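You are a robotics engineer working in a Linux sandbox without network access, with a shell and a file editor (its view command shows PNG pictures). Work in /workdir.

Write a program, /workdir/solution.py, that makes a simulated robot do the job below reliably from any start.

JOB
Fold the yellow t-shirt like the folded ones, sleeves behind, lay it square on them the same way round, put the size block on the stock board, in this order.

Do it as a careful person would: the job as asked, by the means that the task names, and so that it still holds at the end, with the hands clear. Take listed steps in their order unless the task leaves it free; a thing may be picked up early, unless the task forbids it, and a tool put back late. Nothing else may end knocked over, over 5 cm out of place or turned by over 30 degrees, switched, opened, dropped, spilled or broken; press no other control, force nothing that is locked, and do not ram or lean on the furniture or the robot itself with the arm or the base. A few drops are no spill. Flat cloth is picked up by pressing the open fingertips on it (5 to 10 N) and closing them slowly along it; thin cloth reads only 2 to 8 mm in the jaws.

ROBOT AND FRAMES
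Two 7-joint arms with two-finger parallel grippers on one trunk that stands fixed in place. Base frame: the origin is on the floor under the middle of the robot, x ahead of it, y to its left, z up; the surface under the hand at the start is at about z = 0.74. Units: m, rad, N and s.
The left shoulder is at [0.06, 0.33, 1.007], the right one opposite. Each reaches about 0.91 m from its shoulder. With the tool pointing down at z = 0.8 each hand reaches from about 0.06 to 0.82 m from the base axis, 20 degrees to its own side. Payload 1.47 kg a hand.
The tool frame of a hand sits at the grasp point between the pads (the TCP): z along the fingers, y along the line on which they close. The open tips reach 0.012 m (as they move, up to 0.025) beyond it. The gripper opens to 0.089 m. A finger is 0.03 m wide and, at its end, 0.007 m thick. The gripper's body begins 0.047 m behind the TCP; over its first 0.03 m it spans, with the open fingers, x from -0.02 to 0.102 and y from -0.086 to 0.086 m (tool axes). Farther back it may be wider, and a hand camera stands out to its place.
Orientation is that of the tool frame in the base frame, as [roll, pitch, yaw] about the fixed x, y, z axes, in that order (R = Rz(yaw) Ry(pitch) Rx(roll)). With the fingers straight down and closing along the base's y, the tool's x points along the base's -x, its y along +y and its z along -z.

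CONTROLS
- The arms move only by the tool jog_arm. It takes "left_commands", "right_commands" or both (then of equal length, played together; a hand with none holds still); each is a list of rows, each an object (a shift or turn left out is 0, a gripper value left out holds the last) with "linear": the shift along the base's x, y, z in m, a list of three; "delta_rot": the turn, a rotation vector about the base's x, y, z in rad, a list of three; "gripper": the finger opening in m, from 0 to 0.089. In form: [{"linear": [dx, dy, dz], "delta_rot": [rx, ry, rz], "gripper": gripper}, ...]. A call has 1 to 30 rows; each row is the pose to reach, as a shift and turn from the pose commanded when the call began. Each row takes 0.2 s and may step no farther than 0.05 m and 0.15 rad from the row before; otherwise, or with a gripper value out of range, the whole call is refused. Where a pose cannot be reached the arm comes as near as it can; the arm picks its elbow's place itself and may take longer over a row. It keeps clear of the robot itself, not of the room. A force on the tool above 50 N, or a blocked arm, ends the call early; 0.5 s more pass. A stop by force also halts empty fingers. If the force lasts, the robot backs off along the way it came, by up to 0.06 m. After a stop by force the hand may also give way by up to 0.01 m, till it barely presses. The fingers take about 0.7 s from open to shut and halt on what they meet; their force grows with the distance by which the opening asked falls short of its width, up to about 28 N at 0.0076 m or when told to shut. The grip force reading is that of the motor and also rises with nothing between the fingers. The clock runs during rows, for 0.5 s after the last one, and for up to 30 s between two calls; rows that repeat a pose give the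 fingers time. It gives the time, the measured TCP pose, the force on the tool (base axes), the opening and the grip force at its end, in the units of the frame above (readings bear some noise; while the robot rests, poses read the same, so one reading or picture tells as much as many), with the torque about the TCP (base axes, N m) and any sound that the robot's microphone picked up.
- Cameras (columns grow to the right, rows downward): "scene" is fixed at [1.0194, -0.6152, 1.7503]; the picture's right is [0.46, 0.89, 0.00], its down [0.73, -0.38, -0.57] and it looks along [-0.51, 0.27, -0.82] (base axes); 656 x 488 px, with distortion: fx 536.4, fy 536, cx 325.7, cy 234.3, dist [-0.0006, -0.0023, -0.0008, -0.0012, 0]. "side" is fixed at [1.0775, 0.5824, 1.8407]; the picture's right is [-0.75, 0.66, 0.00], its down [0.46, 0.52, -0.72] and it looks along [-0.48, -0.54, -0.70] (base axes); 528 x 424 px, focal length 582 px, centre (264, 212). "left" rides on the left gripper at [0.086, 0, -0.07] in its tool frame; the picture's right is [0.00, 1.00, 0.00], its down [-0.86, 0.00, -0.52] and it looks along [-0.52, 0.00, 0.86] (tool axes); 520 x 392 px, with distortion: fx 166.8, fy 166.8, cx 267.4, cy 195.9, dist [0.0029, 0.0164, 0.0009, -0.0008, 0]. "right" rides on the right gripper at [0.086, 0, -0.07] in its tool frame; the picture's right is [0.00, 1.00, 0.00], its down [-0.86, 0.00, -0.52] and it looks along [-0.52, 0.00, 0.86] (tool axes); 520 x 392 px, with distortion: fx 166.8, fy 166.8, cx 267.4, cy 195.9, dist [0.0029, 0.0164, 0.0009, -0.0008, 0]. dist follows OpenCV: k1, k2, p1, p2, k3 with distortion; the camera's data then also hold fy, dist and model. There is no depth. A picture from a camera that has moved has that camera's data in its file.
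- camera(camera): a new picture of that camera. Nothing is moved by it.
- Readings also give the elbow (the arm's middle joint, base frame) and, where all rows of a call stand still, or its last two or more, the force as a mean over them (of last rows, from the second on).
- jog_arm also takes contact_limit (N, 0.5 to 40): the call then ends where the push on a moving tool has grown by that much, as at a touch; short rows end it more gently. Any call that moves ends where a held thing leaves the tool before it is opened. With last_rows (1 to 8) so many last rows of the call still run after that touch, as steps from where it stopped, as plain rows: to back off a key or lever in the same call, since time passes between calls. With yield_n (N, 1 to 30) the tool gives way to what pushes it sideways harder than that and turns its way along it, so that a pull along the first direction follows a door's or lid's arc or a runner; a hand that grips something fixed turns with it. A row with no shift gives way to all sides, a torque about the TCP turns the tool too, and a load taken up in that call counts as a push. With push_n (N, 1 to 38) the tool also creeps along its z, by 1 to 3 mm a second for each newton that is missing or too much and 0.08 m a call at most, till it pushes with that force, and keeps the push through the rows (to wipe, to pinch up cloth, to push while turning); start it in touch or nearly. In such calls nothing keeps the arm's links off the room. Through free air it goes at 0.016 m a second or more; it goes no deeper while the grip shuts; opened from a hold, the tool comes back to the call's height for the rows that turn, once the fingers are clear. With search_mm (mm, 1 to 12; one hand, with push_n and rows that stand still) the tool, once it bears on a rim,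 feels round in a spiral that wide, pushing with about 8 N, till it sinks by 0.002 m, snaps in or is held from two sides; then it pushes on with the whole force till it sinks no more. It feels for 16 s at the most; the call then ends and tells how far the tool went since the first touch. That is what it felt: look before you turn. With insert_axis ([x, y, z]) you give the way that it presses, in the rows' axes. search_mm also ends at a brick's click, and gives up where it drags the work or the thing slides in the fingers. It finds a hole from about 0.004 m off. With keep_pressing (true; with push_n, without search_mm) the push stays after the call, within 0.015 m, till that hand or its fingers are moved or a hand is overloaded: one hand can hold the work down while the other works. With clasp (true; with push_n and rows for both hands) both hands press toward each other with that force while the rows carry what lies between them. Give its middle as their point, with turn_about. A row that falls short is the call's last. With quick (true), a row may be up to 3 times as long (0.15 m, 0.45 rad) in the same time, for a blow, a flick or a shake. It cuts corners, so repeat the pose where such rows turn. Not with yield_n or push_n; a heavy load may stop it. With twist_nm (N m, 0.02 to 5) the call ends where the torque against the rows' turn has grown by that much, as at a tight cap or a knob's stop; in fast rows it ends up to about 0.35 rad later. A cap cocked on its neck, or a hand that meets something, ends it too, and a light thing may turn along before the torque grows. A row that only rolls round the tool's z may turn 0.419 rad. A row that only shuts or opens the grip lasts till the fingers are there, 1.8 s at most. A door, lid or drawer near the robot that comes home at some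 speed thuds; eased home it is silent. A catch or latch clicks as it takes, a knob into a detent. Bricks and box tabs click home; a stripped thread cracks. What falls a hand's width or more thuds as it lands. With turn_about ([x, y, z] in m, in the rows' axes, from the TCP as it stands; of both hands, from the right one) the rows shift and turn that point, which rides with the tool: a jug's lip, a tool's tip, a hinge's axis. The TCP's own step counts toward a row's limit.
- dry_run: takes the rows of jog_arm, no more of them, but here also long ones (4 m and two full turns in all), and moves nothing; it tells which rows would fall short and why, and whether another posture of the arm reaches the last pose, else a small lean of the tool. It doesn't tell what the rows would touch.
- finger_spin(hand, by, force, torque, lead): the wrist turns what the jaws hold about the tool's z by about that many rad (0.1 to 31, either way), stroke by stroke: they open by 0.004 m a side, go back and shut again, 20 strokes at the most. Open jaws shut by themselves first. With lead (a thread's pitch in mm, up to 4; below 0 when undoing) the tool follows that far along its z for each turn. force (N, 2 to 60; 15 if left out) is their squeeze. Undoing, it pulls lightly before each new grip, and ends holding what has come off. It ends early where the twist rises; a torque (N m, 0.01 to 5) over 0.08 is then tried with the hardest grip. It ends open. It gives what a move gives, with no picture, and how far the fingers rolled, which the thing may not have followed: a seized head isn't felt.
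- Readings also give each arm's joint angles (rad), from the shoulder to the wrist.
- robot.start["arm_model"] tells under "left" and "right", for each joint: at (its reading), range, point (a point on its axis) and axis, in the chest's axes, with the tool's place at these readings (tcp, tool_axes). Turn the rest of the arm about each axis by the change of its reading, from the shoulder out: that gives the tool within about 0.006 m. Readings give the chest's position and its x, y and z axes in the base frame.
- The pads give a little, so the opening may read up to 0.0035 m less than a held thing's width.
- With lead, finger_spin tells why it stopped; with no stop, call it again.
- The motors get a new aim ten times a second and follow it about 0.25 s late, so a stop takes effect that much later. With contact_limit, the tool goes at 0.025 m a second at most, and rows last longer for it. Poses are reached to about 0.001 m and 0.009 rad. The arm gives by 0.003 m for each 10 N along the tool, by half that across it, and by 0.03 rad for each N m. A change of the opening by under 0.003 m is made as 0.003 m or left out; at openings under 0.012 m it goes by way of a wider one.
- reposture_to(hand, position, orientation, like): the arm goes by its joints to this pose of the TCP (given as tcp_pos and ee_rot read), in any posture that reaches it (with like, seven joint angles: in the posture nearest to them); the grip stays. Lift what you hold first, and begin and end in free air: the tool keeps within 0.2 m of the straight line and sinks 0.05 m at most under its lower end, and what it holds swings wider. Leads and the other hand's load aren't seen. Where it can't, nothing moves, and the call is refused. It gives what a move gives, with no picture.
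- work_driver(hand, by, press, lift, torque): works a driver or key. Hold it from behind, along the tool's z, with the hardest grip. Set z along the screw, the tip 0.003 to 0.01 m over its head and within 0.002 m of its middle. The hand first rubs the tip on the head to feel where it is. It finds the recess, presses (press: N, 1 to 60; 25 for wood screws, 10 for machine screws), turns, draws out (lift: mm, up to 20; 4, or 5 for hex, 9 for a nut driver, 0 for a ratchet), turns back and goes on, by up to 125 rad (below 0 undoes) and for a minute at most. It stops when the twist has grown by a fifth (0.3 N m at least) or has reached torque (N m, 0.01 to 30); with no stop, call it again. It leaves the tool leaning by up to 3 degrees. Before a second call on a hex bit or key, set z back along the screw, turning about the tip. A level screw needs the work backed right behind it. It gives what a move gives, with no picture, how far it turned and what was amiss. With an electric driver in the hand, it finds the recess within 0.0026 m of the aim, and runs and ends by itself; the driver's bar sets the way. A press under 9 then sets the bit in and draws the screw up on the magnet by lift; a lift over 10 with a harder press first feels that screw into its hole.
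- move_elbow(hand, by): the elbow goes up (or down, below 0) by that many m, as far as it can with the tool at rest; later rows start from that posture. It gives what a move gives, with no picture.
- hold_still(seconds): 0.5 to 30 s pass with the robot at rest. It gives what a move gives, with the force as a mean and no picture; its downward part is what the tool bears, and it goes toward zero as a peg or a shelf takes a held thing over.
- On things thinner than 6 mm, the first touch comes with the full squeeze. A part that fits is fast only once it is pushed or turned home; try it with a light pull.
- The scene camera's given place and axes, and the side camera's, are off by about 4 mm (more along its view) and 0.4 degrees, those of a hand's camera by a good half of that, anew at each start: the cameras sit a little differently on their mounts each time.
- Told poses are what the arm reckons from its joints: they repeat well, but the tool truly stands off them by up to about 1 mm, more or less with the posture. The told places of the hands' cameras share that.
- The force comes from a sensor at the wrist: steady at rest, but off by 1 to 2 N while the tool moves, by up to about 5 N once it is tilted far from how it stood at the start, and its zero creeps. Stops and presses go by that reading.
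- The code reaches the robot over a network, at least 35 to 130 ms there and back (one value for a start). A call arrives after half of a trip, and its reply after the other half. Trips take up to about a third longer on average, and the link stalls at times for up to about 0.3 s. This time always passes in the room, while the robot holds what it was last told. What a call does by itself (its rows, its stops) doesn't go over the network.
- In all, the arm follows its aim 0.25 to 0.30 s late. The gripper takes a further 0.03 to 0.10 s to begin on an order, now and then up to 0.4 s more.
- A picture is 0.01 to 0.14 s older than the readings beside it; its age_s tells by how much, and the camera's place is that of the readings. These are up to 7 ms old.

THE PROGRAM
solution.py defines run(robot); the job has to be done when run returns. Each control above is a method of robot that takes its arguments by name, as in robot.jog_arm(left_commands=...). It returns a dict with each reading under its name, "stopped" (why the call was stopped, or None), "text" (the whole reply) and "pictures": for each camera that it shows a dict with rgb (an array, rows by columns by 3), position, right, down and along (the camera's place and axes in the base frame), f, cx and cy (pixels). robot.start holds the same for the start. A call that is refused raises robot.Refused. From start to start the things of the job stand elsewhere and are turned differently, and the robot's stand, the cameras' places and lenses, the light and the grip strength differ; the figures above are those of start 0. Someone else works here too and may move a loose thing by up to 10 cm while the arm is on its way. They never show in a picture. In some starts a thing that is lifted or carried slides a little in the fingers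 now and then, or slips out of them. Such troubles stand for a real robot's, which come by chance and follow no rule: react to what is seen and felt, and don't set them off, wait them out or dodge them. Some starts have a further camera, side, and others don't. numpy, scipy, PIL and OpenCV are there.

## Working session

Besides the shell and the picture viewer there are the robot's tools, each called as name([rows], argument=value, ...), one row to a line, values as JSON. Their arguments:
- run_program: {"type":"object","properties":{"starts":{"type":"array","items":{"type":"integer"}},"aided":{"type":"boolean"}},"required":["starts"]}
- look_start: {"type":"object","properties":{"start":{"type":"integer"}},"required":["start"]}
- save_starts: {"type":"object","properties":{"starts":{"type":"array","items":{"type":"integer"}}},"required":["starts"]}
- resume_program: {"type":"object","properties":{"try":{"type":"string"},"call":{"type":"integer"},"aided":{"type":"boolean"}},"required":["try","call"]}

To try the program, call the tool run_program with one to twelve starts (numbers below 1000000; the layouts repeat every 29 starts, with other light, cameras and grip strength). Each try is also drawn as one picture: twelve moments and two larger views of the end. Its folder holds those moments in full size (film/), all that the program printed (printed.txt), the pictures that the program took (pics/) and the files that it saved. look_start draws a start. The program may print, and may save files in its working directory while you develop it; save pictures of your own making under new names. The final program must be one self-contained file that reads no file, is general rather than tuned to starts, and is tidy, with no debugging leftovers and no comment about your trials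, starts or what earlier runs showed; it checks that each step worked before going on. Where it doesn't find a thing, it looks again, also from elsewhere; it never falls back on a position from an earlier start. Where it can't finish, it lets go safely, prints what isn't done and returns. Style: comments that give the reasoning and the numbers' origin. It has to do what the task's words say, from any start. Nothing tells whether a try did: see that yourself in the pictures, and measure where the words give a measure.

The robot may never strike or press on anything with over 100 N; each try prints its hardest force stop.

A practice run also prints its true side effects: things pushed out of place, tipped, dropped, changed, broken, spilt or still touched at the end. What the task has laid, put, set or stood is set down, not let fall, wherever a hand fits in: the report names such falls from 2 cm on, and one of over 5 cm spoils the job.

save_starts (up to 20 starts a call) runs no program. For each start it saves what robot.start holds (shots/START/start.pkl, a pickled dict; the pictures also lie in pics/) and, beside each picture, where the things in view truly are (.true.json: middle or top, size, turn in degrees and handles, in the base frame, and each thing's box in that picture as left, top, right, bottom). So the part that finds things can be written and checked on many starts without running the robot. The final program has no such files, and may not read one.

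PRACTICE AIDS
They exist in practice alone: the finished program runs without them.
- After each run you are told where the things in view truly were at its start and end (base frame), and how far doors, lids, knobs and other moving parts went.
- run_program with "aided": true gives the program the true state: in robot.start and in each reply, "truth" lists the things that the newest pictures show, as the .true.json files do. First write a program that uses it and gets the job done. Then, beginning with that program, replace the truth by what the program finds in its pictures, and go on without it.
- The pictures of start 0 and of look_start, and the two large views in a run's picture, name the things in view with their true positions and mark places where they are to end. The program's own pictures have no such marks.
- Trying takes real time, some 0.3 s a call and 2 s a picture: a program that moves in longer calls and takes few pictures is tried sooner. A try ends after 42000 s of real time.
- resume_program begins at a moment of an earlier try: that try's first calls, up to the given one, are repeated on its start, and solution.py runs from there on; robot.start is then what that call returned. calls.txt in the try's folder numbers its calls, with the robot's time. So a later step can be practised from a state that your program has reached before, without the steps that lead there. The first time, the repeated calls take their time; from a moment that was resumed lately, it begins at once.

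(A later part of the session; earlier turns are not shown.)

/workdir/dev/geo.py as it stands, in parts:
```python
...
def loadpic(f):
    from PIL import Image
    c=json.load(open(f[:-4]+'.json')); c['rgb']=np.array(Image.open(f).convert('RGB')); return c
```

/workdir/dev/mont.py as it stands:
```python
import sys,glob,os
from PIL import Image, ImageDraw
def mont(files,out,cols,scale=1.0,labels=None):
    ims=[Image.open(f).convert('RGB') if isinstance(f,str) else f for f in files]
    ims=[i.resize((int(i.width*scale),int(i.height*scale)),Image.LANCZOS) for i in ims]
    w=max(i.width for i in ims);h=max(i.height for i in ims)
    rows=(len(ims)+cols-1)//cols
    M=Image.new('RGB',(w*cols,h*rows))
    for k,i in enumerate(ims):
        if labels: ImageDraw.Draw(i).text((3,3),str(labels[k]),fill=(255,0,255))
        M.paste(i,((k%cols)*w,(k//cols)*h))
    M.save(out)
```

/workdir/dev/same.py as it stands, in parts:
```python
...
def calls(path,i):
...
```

run_program(starts=[248,250,252,253,254,256,260,266,262,264,271,274])

```text
start 248: the program ran to its end; ended at 188 s after 110 calls; force stops 0; side effects: none; picture: runs/022_start248/film.png
truly, at the start (base frame, m): yellow t-shirt middle [0.619, -0.255, 0.742], its own corners (two of the hem, then the upper outer ends) [[0.85, -0.087, 0.742], [0.852, -0.42, 0.742], [0.507, -0.508, 0.743], [0.502, -0.004, 0.742]], the middle of its top edge [0.417, -0.257, 0.742], 100% lying open; size block middle [0.522, 0.151, 0.751], turned -89.0 degrees; stock board top [0.578, -0.71, 0.745], turned -75.0 degrees; folded yellow t-shirt middle [0.612, -0.699, 0.776], turned -74.0 degrees
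truly, at the end (base frame, m): yellow t-shirt middle [0.604, -0.701, 0.798], its own corners (two of the hem, then the upper outer ends) [[0.689, -0.655, 0.797], [0.697, -0.705, 0.801], [0.627, -0.647, 0.797], [0.644, -0.735, 0.803]], the middle of its top edge [0.703, -0.668, 0.789], 27% lying open; size block middle [0.461, -0.741, 0.756], turned -164.0 degrees; stock board top [0.578, -0.71, 0.745], turned -75.0 degrees

start 250: the program ran to its end; ended at 205 s after 126 calls; force stops 0; side effects: none; picture: runs/022_start250/film.png
truly, at the start (base frame, m): yellow t-shirt middle [0.632, -0.255, 0.742], its own corners (two of the hem, then the upper outer ends) [[0.394, -0.412, 0.742], [0.407, -0.08, 0.742], [0.756, -0.008, 0.743], [0.737, -0.512, 0.742]], the middle of its top edge [0.834, -0.263, 0.742], 100% lying open; size block middle [0.479, 0.115, 0.751], turned -87.0 degrees; stock board top [0.58, -0.697, 0.745], turned -92.0 degrees; folded yellow t-shirt middle [0.615, -0.697, 0.776], turned -92.0 degrees; stock board middle [0.58, -0.697, 0.742], turned -92.0 degrees; folded yellow t-shirt middle [0.623, -0.703, 0.755], turned -93.0 degrees
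truly, at the end (base frame, m): yellow t-shirt middle [0.605, -0.688, 0.798], its own corners (two of the hem, then the upper outer ends) [[0.696, -0.668, 0.797], [0.691, -0.709, 0.797], [0.633, -0.682, 0.791], [0.631, -0.739, 0.799]], the middle of its top edge [0.716, -0.696, 0.788], 26% lying open; size block middle [0.458, -0.693, 0.756], turned 179.0 degrees; stock board top [0.58, -0.697, 0.745], turned -92.0 degrees

start 252: the program ran to its end; ended at 182 s after 111 calls; force stops 0; side effects: none; picture: runs/022_start252/film.png
truly, at the start (base frame, m): yellow t-shirt middle [0.619, -0.305, 0.742], its own corners (two of the hem, then the upper outer ends) [[0.845, -0.13, 0.742], [0.857, -0.463, 0.742], [0.514, -0.562, 0.743], [0.495, -0.057, 0.742]], the middle of its top edge [0.417, -0.313, 0.742], 100% lying open; size block middle [0.479, 0.069, 0.751], turned -111.0 degrees; stock board top [0.581, -0.732, 0.745], turned -99.0 degrees; plywood shirt bin middle [0.767, 0.075, 0.765], turned -98.0 degrees; folded yellow t-shirt middle [0.616, -0.736, 0.776], turned -99.0 degrees; stock board middle [0.581, -0.732, 0.742], turned -99.0 degrees; folded yellow t-shirt middle [0.623, -0.749, 0.755], turned -100.0 degrees
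truly, at the end (base frame, m): yellow t-shirt middle [0.609, -0.736, 0.799], its own corners (two of the hem, then the upper outer ends) [[0.697, -0.729, 0.796], [0.689, -0.769, 0.801], [0.616, -0.784, 0.795], [0.627, -0.789, 0.809]], the middle of its top edge [0.714, -0.762, 0.788], 27% lying open; size block middle [0.463, -0.715, 0.756], turned 172.0 degrees; stock board top [0.581, -0.732, 0.745], turned -99.0 degrees

start 253: the program ran to its end; ended at 187 s after 111 calls; force stops 0; side effects: none; picture: runs/022_start253/film.png
truly, at the start (base frame, m): yellow t-shirt middle [0.669, -0.206, 0.742], its own corners (two of the hem, then the upper outer ends) [[0.868, -0.001, 0.742], [0.927, -0.329, 0.742], [0.601, -0.475, 0.743], [0.512, 0.022, 0.742]], the middle of its top edge [0.47, -0.242, 0.742], 100% lying open; size block middle [0.565, 0.21, 0.751], turned -82.0 degrees; stock board top [0.63, -0.615, 0.745], turned -90.0 degrees; folded yellow t-shirt middle [0.666, -0.613, 0.776], turned -89.0 degrees; stock board middle [0.63, -0.615, 0.742], turned -90.0 degrees; folded yellow t-shirt middle [0.673, -0.618, 0.755], turned -91.0 degrees
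truly, at the end (base frame, m): yellow t-shirt middle [0.656, -0.612, 0.798], its own corners (two of the hem, then the upper outer ends) [[0.75, -0.588, 0.797], [0.75, -0.635, 0.803], [0.691, -0.566, 0.796], [0.684, -0.659, 0.8]], the middle of its top edge [0.762, -0.604, 0.791], 26% lying open; size block middle [0.512, -0.61, 0.756], turned -89.0 degrees; stock board top [0.63, -0.615, 0.745], turned -90.0 degrees

start 254: the program ran to its end; ended at 187 s after 111 calls; force stops 0; side effects: none; picture: runs/022_start254/film.png
truly, at the start (base frame, m): yellow t-shirt middle [0.632, -0.255, 0.742], its own corners (two of the hem, then the upper outer ends) [[0.394, -0.412, 0.742], [0.407, -0.08, 0.742], [0.757, -0.008, 0.743], [0.737, -0.512, 0.742]], the middle of its top edge [0.834, -0.263, 0.742], 100% lying open; size block middle [0.513, 0.104, 0.751], turned -91.0 degrees; stock board top [0.578, -0.663, 0.745], turned -94.0 degrees; folded yellow t-shirt middle [0.614, -0.664, 0.776], turned -94.0 degrees; stock board middle [0.578, -0.663, 0.742], turned -94.0 degrees; plywood shirt bin middle [0.74, 0.133, 0.765], turned -86.0 degrees; folded yellow t-shirt middle [0.621, -0.672, 0.755], turned -95.0 degrees
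truly, at the end (base frame, m): yellow t-shirt middle [0.605, -0.658, 0.798], its own corners (two of the hem, then the upper outer ends) [[0.698, -0.642, 0.797], [0.69, -0.692, 0.796], [0.635, -0.646, 0.792], [0.634, -0.711, 0.8]], the middle of its top edge [0.714, -0.662, 0.788], 26% lying open; size block middle [0.46, -0.634, 0.756], turned 177.0 degrees

start 256: the program ran to its end; ended at 184 s after 111 calls; force stops 0; side effects: none; picture: runs/022_start256/film.png
truly, at the start (base frame, m): yellow t-shirt middle [0.632, -0.256, 0.742], its own corners (two of the hem, then the upper outer ends) [[0.38, -0.389, 0.742], [0.425, -0.06, 0.742], [0.78, -0.021, 0.743], [0.711, -0.522, 0.742]], the middle of its top edge [0.832, -0.283, 0.742], 100% lying open; size block middle [0.503, 0.124, 0.751], turned -81.0 degrees; stock board top [0.576, -0.7, 0.745], turned -87.0 degrees; folded yellow t-shirt middle [0.612, -0.696, 0.776], turned -87.0 degrees; stock board middle [0.576, -0.7, 0.742], turned -87.0 degrees; folded yellow t-shirt middle [0.622, -0.698, 0.755], turned -88.0 degrees
truly, at the end (base frame, m): yellow t-shirt middle [0.601, -0.692, 0.797], its own corners (two of the hem, then the upper outer ends) [[0.687, -0.654, 0.801], [0.685, -0.712, 0.795], [0.634, -0.644, 0.798], [0.635, -0.74, 0.8]], the middle of its top edge [0.711, -0.671, 0.788], 28% lying open; size block middle [0.454, -0.715, 0.756], turned -175.0 degrees

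start 260: the program ran to its end; ended at 197 s after 111 calls; force stops 0; side effects: none; picture: runs/022_start260/film.png
truly, at the start (base frame, m): yellow t-shirt middle [0.619, -0.256, 0.742], its own corners (two of the hem, then the upper outer ends) [[0.827, -0.06, 0.742], [0.871, -0.39, 0.742], [0.539, -0.521, 0.743], [0.472, -0.021, 0.742]], the middle of its top edge [0.418, -0.283, 0.742], 100% lying open; size block middle [0.479, 0.158, 0.751], turned -99.0 degrees; stock board top [0.578, -0.704, 0.745], turned -79.0 degrees; folded yellow t-shirt middle [0.612, -0.696, 0.776], turned -79.0 degrees; stock board middle [0.578, -0.704, 0.742], turned -79.0 degrees; folded yellow t-shirt middle [0.622, -0.693, 0.755], turned -80.0 degrees
truly, at the end (base frame, m): yellow t-shirt middle [0.602, -0.699, 0.798], its own corners (two of the hem, then the upper outer ends) [[0.691, -0.66, 0.797], [0.688, -0.696, 0.798], [0.639, -0.719, 0.799], [0.632, -0.738, 0.806]], the middle of its top edge [0.705, -0.67, 0.791], 26% lying open; size block middle [0.46, -0.741, 0.756], turned -168.0 degrees; stock board top [0.578, -0.704, 0.745], turned -79.0 degrees

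start 266: the program ran to its end; ended at 198 s after 111 calls; force stops 0; side effects: none; picture: runs/022_start266/film.png
truly, at the start (base frame, m): yellow t-shirt middle [0.682, -0.255, 0.742], its own corners (two of the hem, then the upper outer ends) [[0.444, -0.414, 0.742], [0.456, -0.081, 0.742], [0.805, -0.007, 0.743], [0.788, -0.512, 0.742]], the middle of its top edge [0.884, -0.262, 0.742], 100% lying open; size block middle [0.545, 0.134, 0.751], turned -92.0 degrees; stock board top [0.629, -0.693, 0.745], turned -84.0 degrees; plywood shirt bin middle [0.805, 0.14, 0.765], turned -87.0 degrees; folded yellow t-shirt middle [0.664, -0.687, 0.776], turned -83.0 degrees
truly, at the end (base frame, m): yellow t-shirt middle [0.652, -0.684, 0.797], its own corners (two of the hem, then the upper outer ends) [[0.745, -0.656, 0.795], [0.751, -0.718, 0.796], [0.681, -0.638, 0.796], [0.68, -0.73, 0.801]], the middle of its top edge [0.76, -0.67, 0.792], 27% lying open; size block middle [0.508, -0.72, 0.756], turned -172.0 degrees; stock board top [0.629, -0.693, 0.745], turned -84.0 degrees

start 262: the program ran to its end; ended at 192 s after 111 calls; force stops 0; side effects: none; picture: runs/022_start262/film.png
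truly, at the start (base frame, m): yellow t-shirt middle [0.669, -0.206, 0.742], its own corners (two of the hem, then the upper outer ends) [[0.866, 0.001, 0.742], [0.928, -0.326, 0.742], [0.604, -0.476, 0.743], [0.509, 0.02, 0.742]], the middle of its top edge [0.47, -0.244, 0.742], 100% lying open; size block middle [0.554, 0.147, 0.751], turned -57.0 degrees; stock board top [0.626, -0.653, 0.745], turned -78.0 degrees; folded yellow t-shirt middle [0.661, -0.643, 0.776], turned -77.0 degrees; stock board middle [0.626, -0.653, 0.742], turned -78.0 degrees; folded yellow t-shirt middle [0.67, -0.64, 0.755], turned -78.0 degrees; plywood shirt bin middle [0.854, 0.156, 0.765], turned -79.0 degrees
truly, at the end (base frame, m): yellow t-shirt middle [0.655, -0.648, 0.798], its own corners (two of the hem, then the upper outer ends) [[0.741, -0.604, 0.797], [0.744, -0.645, 0.796], [0.681, -0.585, 0.796], [0.691, -0.692, 0.801]], the middle of its top edge [0.76, -0.615, 0.79], 26% lying open; size block middle [0.509, -0.68, 0.756], turned -166.0 degrees; stock board top [0.626, -0.653, 0.745], turned -78.0 degrees

start 264: the program ran to its end; ended at 189 s after 111 calls; force stops 0; side effects: none; picture: runs/022_start264/film.png
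truly, at the start (base frame, m): yellow t-shirt middle [0.632, -0.255, 0.742], its own corners (two of the hem, then the upper outer ends) [[0.397, -0.418, 0.742], [0.403, -0.085, 0.742], [0.751, -0.005, 0.743], [0.743, -0.509, 0.742]], the middle of its top edge [0.834, -0.258, 0.742], 100% lying open; size block middle [0.517, 0.131, 0.751], turned -114.0 degrees; stock board top [0.58, -0.665, 0.745], turned -90.0 degrees; folded yellow t-shirt middle [0.616, -0.663, 0.776], turned -89.0 degrees; stock board middle [0.58, -0.665, 0.742], turned -90.0 degrees; folded yellow t-shirt middle [0.623, -0.668, 0.755], turned -91.0 degrees
truly, at the end (base frame, m): yellow t-shirt middle [0.607, -0.657, 0.797], its own corners (two of the hem, then the upper outer ends) [[0.697, -0.634, 0.796], [0.698, -0.698, 0.796], [0.64, -0.615, 0.797], [0.634, -0.713, 0.8]], the middle of its top edge [0.717, -0.659, 0.788], 27% lying open; size block middle [0.458, -0.666, 0.756], turned -179.0 degrees; stock board top [0.58, -0.665, 0.745], turned -90.0 degrees

start 271: the program ran to its end; ended at 186 s after 110 calls; force stops 0; side effects: none; picture: runs/022_start271/film.png
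truly, at the start (base frame, m): yellow t-shirt middle [0.582, -0.354, 0.742], its own corners (two of the hem, then the upper outer ends) [[0.382, -0.558, 0.742], [0.325, -0.23, 0.742], [0.652, -0.086, 0.743], [0.738, -0.583, 0.742]], the middle of its top edge [0.781, -0.319, 0.742], 100% lying open; size block middle [0.441, 0.012, 0.751], turned -83.0 degrees; stock board top [0.526, -0.807, 0.745], turned -84.0 degrees
truly, at the end (base frame, m): yellow t-shirt middle [0.554, -0.803, 0.798], its own corners (two of the hem, then the upper outer ends) [[0.641, -0.769, 0.796], [0.648, -0.825, 0.793], [0.589, -0.761, 0.797], [0.587, -0.847, 0.8]], the middle of its top edge [0.66, -0.783, 0.789], 27% lying open; size block middle [0.406, -0.822, 0.756], turned -172.0 degrees; stock board top [0.526, -0.807, 0.745], turned -84.0 degrees

start 274: the program ran to its end; ended at 187 s after 111 calls; force stops 0; side effects: none; picture: runs/022_start274/film.png
truly, at the start (base frame, m): yellow t-shirt middle [0.619, -0.255, 0.742], its own corners (two of the hem, then the upper outer ends) [[0.845, -0.081, 0.742], [0.857, -0.413, 0.742], [0.513, -0.512, 0.743], [0.495, -0.007, 0.742]], the middle of its top edge [0.417, -0.262, 0.742], 100% lying open; size block middle [0.512, 0.136, 0.751], turned -95.0 degrees; stock board top [0.58, -0.665, 0.745], turned -90.0 degrees; plywood shirt bin middle [0.753, 0.104, 0.765], turned -95.0 degrees
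truly, at the end (base frame, m): yellow t-shirt middle [0.605, -0.666, 0.798], its own corners (two of the hem, then the upper outer ends) [[0.698, -0.64, 0.796], [0.702, -0.699, 0.796], [0.631, -0.622, 0.796], [0.623, -0.712, 0.806]], the middle of its top edge [0.714, -0.658, 0.792], 26% lying open; size block middle [0.46, -0.669, 0.756], turned -179.0 degrees; stock board top [0.58, -0.665, 0.745], turned -90.0 degrees
```

```bash
cd /workdir; for d in runs/022_*; do echo -n "$d: $(cat $d/printed.txt) | "; done; echo; python3 dev/margins.py 022; python3 dev/widths.py 022; S="248 250 252 253 254 256 260 266 262 264 271 274"; BUNDLE=1 python3 dev/onpile.py 022 $S; cp dev/m2.png dev/m3.png; python3 dev/onpile.py 022 $S
```

```text
runs/022_start248:  | runs/022_start250:  | runs/022_start252:  | runs/022_start253:  | runs/022_start254:  | runs/022_start256:  | runs/022_start260:  | runs/022_start262:  | runs/022_start264:  | runs/022_start266:  | runs/022_start271:  | runs/022_start274:  | 
          pile L W | bundle dL dW(max) dW(med) | stack: far near left right | turn
022 248  221 184 |  -4  10   1 |   2  -0   5   2 |  0.3
022 250  217 181 |   4  -5  -7 |   4   1   6  -2 | -2.4
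022 252  224 186 |  -2  -4  -6 |   7  -2   8   1 | -4.3
022 253  219 181 |  -6   0  -3 |   0   0   5  -1 |  1.3
022 254  223 186 |   2  -8  -9 |   0  -1   6  -7 | -0.3
022 256  225 188 |   3  10  -0 |   4   4   9  -0 |  1.6
022 260  224 185 | -13   0  -2 |  -2   3   1  -3 | -0.2
022 262  219 181 |  -9  -7  -9 |   5  -2  -1   0 |  0.8
022 264  222 183 |   2   6  -0 |   2  -3  15   0 | -4.5
022 266  225 187 |  -4   6   6 |  -1   1  16   4 | -4.6
022 271  223 185 |  -6   8   2 |   2  -2   4  12 | -2.3
022 274  222 184 |  -7  12  -2 |  -1  -1   1   5 | -0.4
mean [ 2.221e+02  1.843e+02 -3.300e+00  2.300e+00 -2.400e+00  1.800e+00
 -2.000e-01  6.100e+00  1.000e+00 -1.300e+00]
sd   [2.4 2.1 5.1 6.8 4.3 2.5 2.1 5.  4.4 2.2]
            pile | hem sleeve | near: hem mid sh | far: hem mid sh | strip hem mid sh | bundle | cam
022 248 16  180 | 162 255 |  93  97  98 |  82  88  89 | 176 186 188 | 181 | [ 1.24 -0.1   1.67]
022 250 18  178 | 161 258 | 100 102  99 |  79  82  85 | 179 184 184 | 171 | [ 1.36 -0.43  1.46]
022 252 20  182 | 164 257 |  94 100 102 |  82  82  82 | 177 183 185 | 177 | [1.22 0.13 1.51]
022 253 21  177 | 162 257 |  83  88  88 |  91  93  96 | 174 181 184 | 174 | [ 0.88 -0.94  2.02]
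022 254 22  183 | 164 262 |  95  95  95 |  83  84  87 | 179 179 183 | 175 | [ 1.11 -0.76  1.56]
022 256 24  184 | 161 257 |  97  97  95 |  86  89  94 | 183 186 189 | 184 | [ 1.12 -0.68  1.64]
022 260 28  181 | 163 256 |  98 100 101 |  76  82  87 | 174 183 188 | 179 | [ 1.2  -0.41  1.7 ]
022 262  1  179 | 163 258 |  92  98  98 |  82  83  88 | 175 182 187 | 170 | [1.27 0.17 1.49]
022 264  3  180 | 163 258 |  88  90  91 |  95  96  95 | 183 186 187 | 180 | [1.01 0.05 1.73]
022 266  5  183 | 160 256 |  89  93  93 |  92  92  93 | 181 186 187 | 189 | [0.96 0.23 1.71]
022 271 10  182 | 162 258 |  80  85  87 |  99 100 102 | 180 186 189 | 185 | [0.75 0.23 1.71]
022 274 13  181 | 160 253 |  88  92  90 |  90  92  93 | 179 184 183 | 179 | [0.97 0.3  1.62]
```

View /workdir/dev/m2.png

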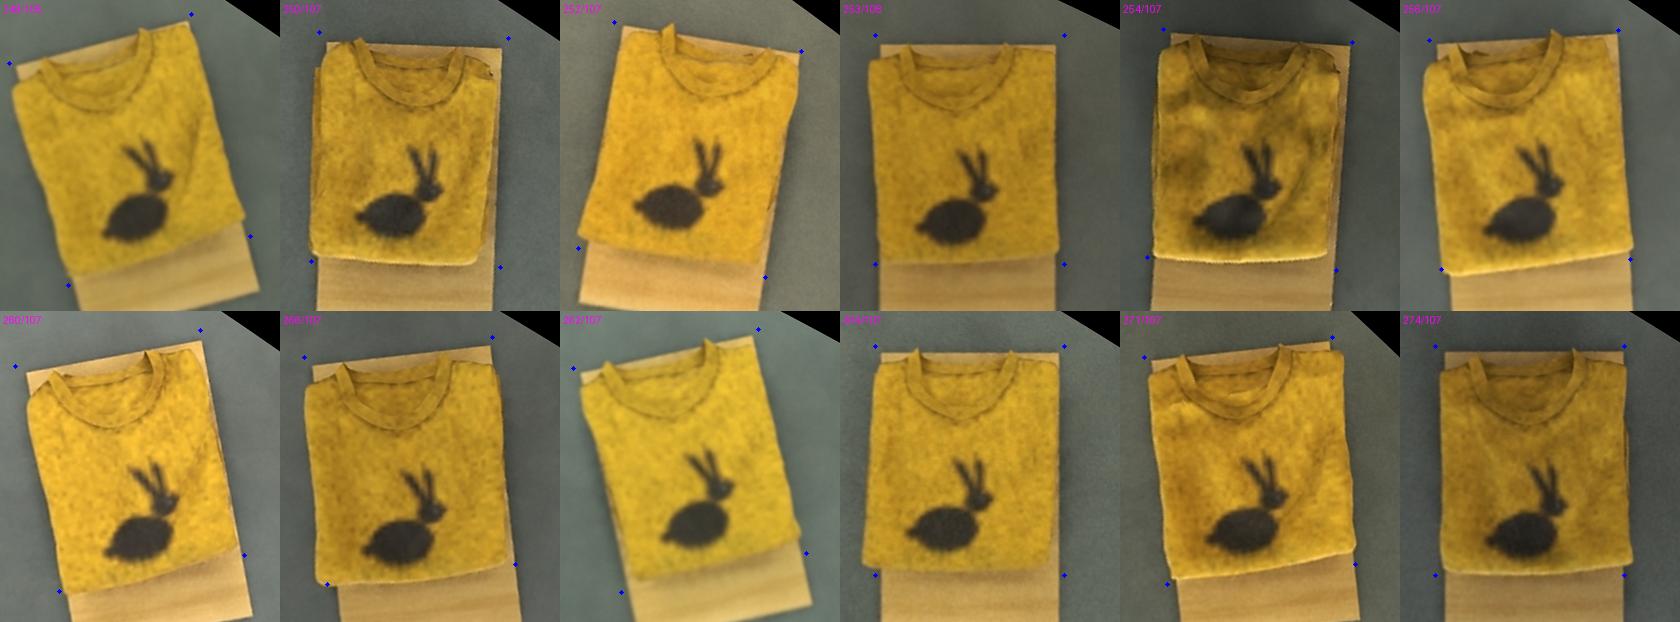

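View /workdir/dev/m3.png

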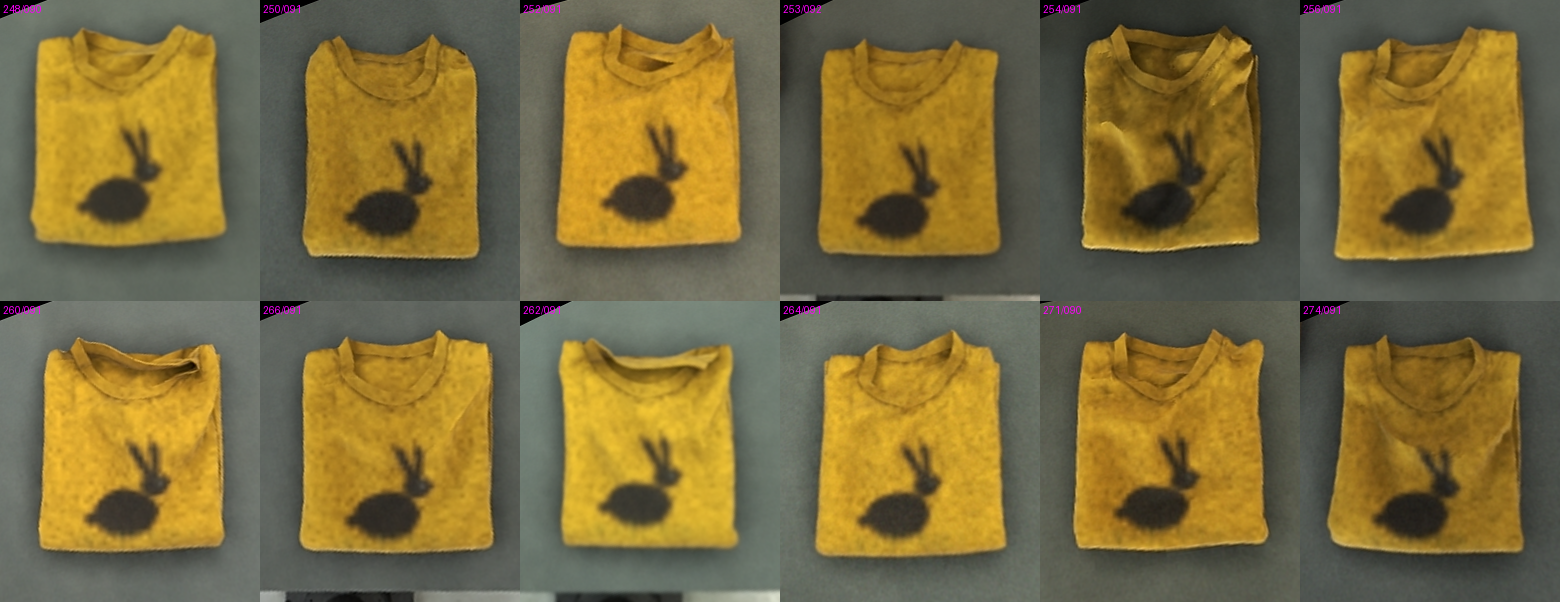

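```bash
cd /workdir; python3 - <<'EOF'
import sys,glob,os; sys.path.insert(0,'/workdir/dev')
from geo import *
from mont import mont
from PIL import Image
ims=[];labs=[]
for st in (248,250,252,253,254,256,260,266,262,264,271,274):
    d=f'runs/022_start{st}'; f=sorted(glob.glob(d+'/pics/*_right.png'))[-1]
    ims.append(Image.open(f).crop((110,0,430,260))); labs.append(f'{st}/{os.path.basename(f)[:3]}')
    print(st,' '.join(l.split()[1]+l.split()[3][0] for l in open(d+'/calls.txt').read().splitlines()[98:]))
d='runs/022_start250'
R=[f for f in sorted(glob.glob(d+'/pics/*_right.png')) if int(os.path.basename(f)[:3])>110]
for f in R[:6]:
    print(os.path.basename(f),np.round(loadpic(f)['position'],2))
    ims.append(Image.open(f).crop((110,0,430,260))); labs.append(f'250/{os.path.basename(f)[:3]}')
mont(ims,'dev/m2.png',6,labels=labs)
EOF
cmp solution.py dev/final_021.py && cmp solution.py runs/022_start250/solution.py && echo unchanged
```

```text
248 166.2c 167.1j 169.1j 170.6j 174.9j 177.5j 180.1j 181.8j 184.0j 184.0c 185.6j 187.8j
250 162.8j 162.9c 163.7j 165.7j 166.6j 169.2j 170.8j 174.2j 174.2c 176.6j 176.7c 178.3j 178.3c 181.2j 181.2c 183.2j 183.2c 184.0j 186.0j 186.9j 190.7j 194.1j 196.5j 198.9j 201.2j 201.2c 202.8j 205.0j
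252 161.7j 161.7c 162.5j 164.5j 166.2j 169.8j 172.3j 174.8j 176.3j 178.3j 178.3c 179.9j 182.1j
253 166.2j 166.5c 167.4j 169.4j 171.0j 174.7j 177.3j 179.7j 181.4j 183.2j 183.2c 184.9j 187.1j
254 165.6j 165.7c 166.5j 169.3j 170.3j 173.9j 176.5j 179.1j 180.7j 183.1j 183.1c 184.7j 186.9j
256 162.4j 162.4c 163.4j 165.4j 166.9j 170.9j 173.5j 175.9j 177.7j 179.7j 179.7c 181.3j 183.7j
260 172.3j 172.4c 173.3j 176.2j 177.8j 183.0j 185.6j 188.2j 190.6j 192.8j 192.9c 194.6j 196.9j
266 175.4j 175.5c 176.5j 178.7j 179.7j 183.8j 186.5j 189.1j 190.7j 193.6j 193.7c 195.4j 197.8j
262 168.3j 168.4c 170.0j 172.1j 174.5j 178.6j 181.2j 183.7j 185.5j 187.5j 187.7c 189.3j 191.6j
264 166.0j 166.0c 167.6j 169.6j 171.1j 174.8j 177.4j 179.9j 182.3j 184.6j 184.6c 186.2j 188.6j
271 165.1c 165.9j 167.9j 168.9j 172.8j 175.6j 178.1j 179.8j 182.0j 182.1c 183.7j 185.9j
274 166.0j 166.1c 166.9j 168.9j 169.9j 173.9j 176.5j 179.0j 180.6j 182.6j 182.7c 184.3j 186.6j
113_right.png [0.47 0.12 0.98]
115_right.png [0.48 0.16 0.93]
123_right.png [ 0.46 -0.69  1.02]
126_right.png [ 0.5  -0.69  1.08]
130_right.png [ 0.46 -0.1   0.98]
132_right.png [ 0.47 -0.05  0.93]
unchanged
```

View /workdir/dev/m2.png

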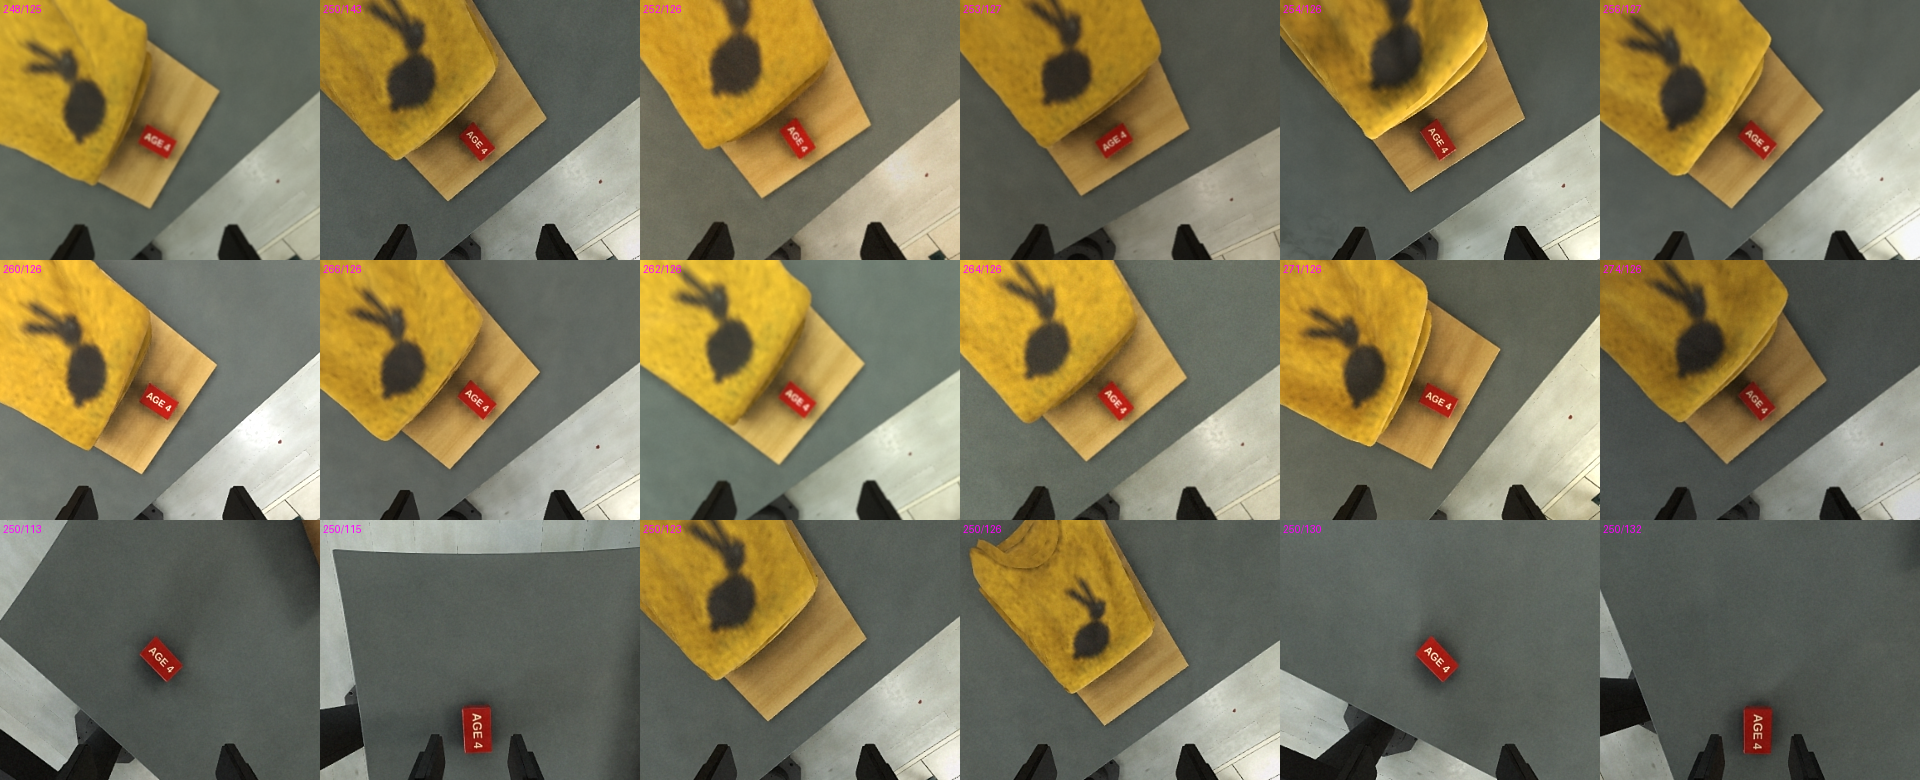

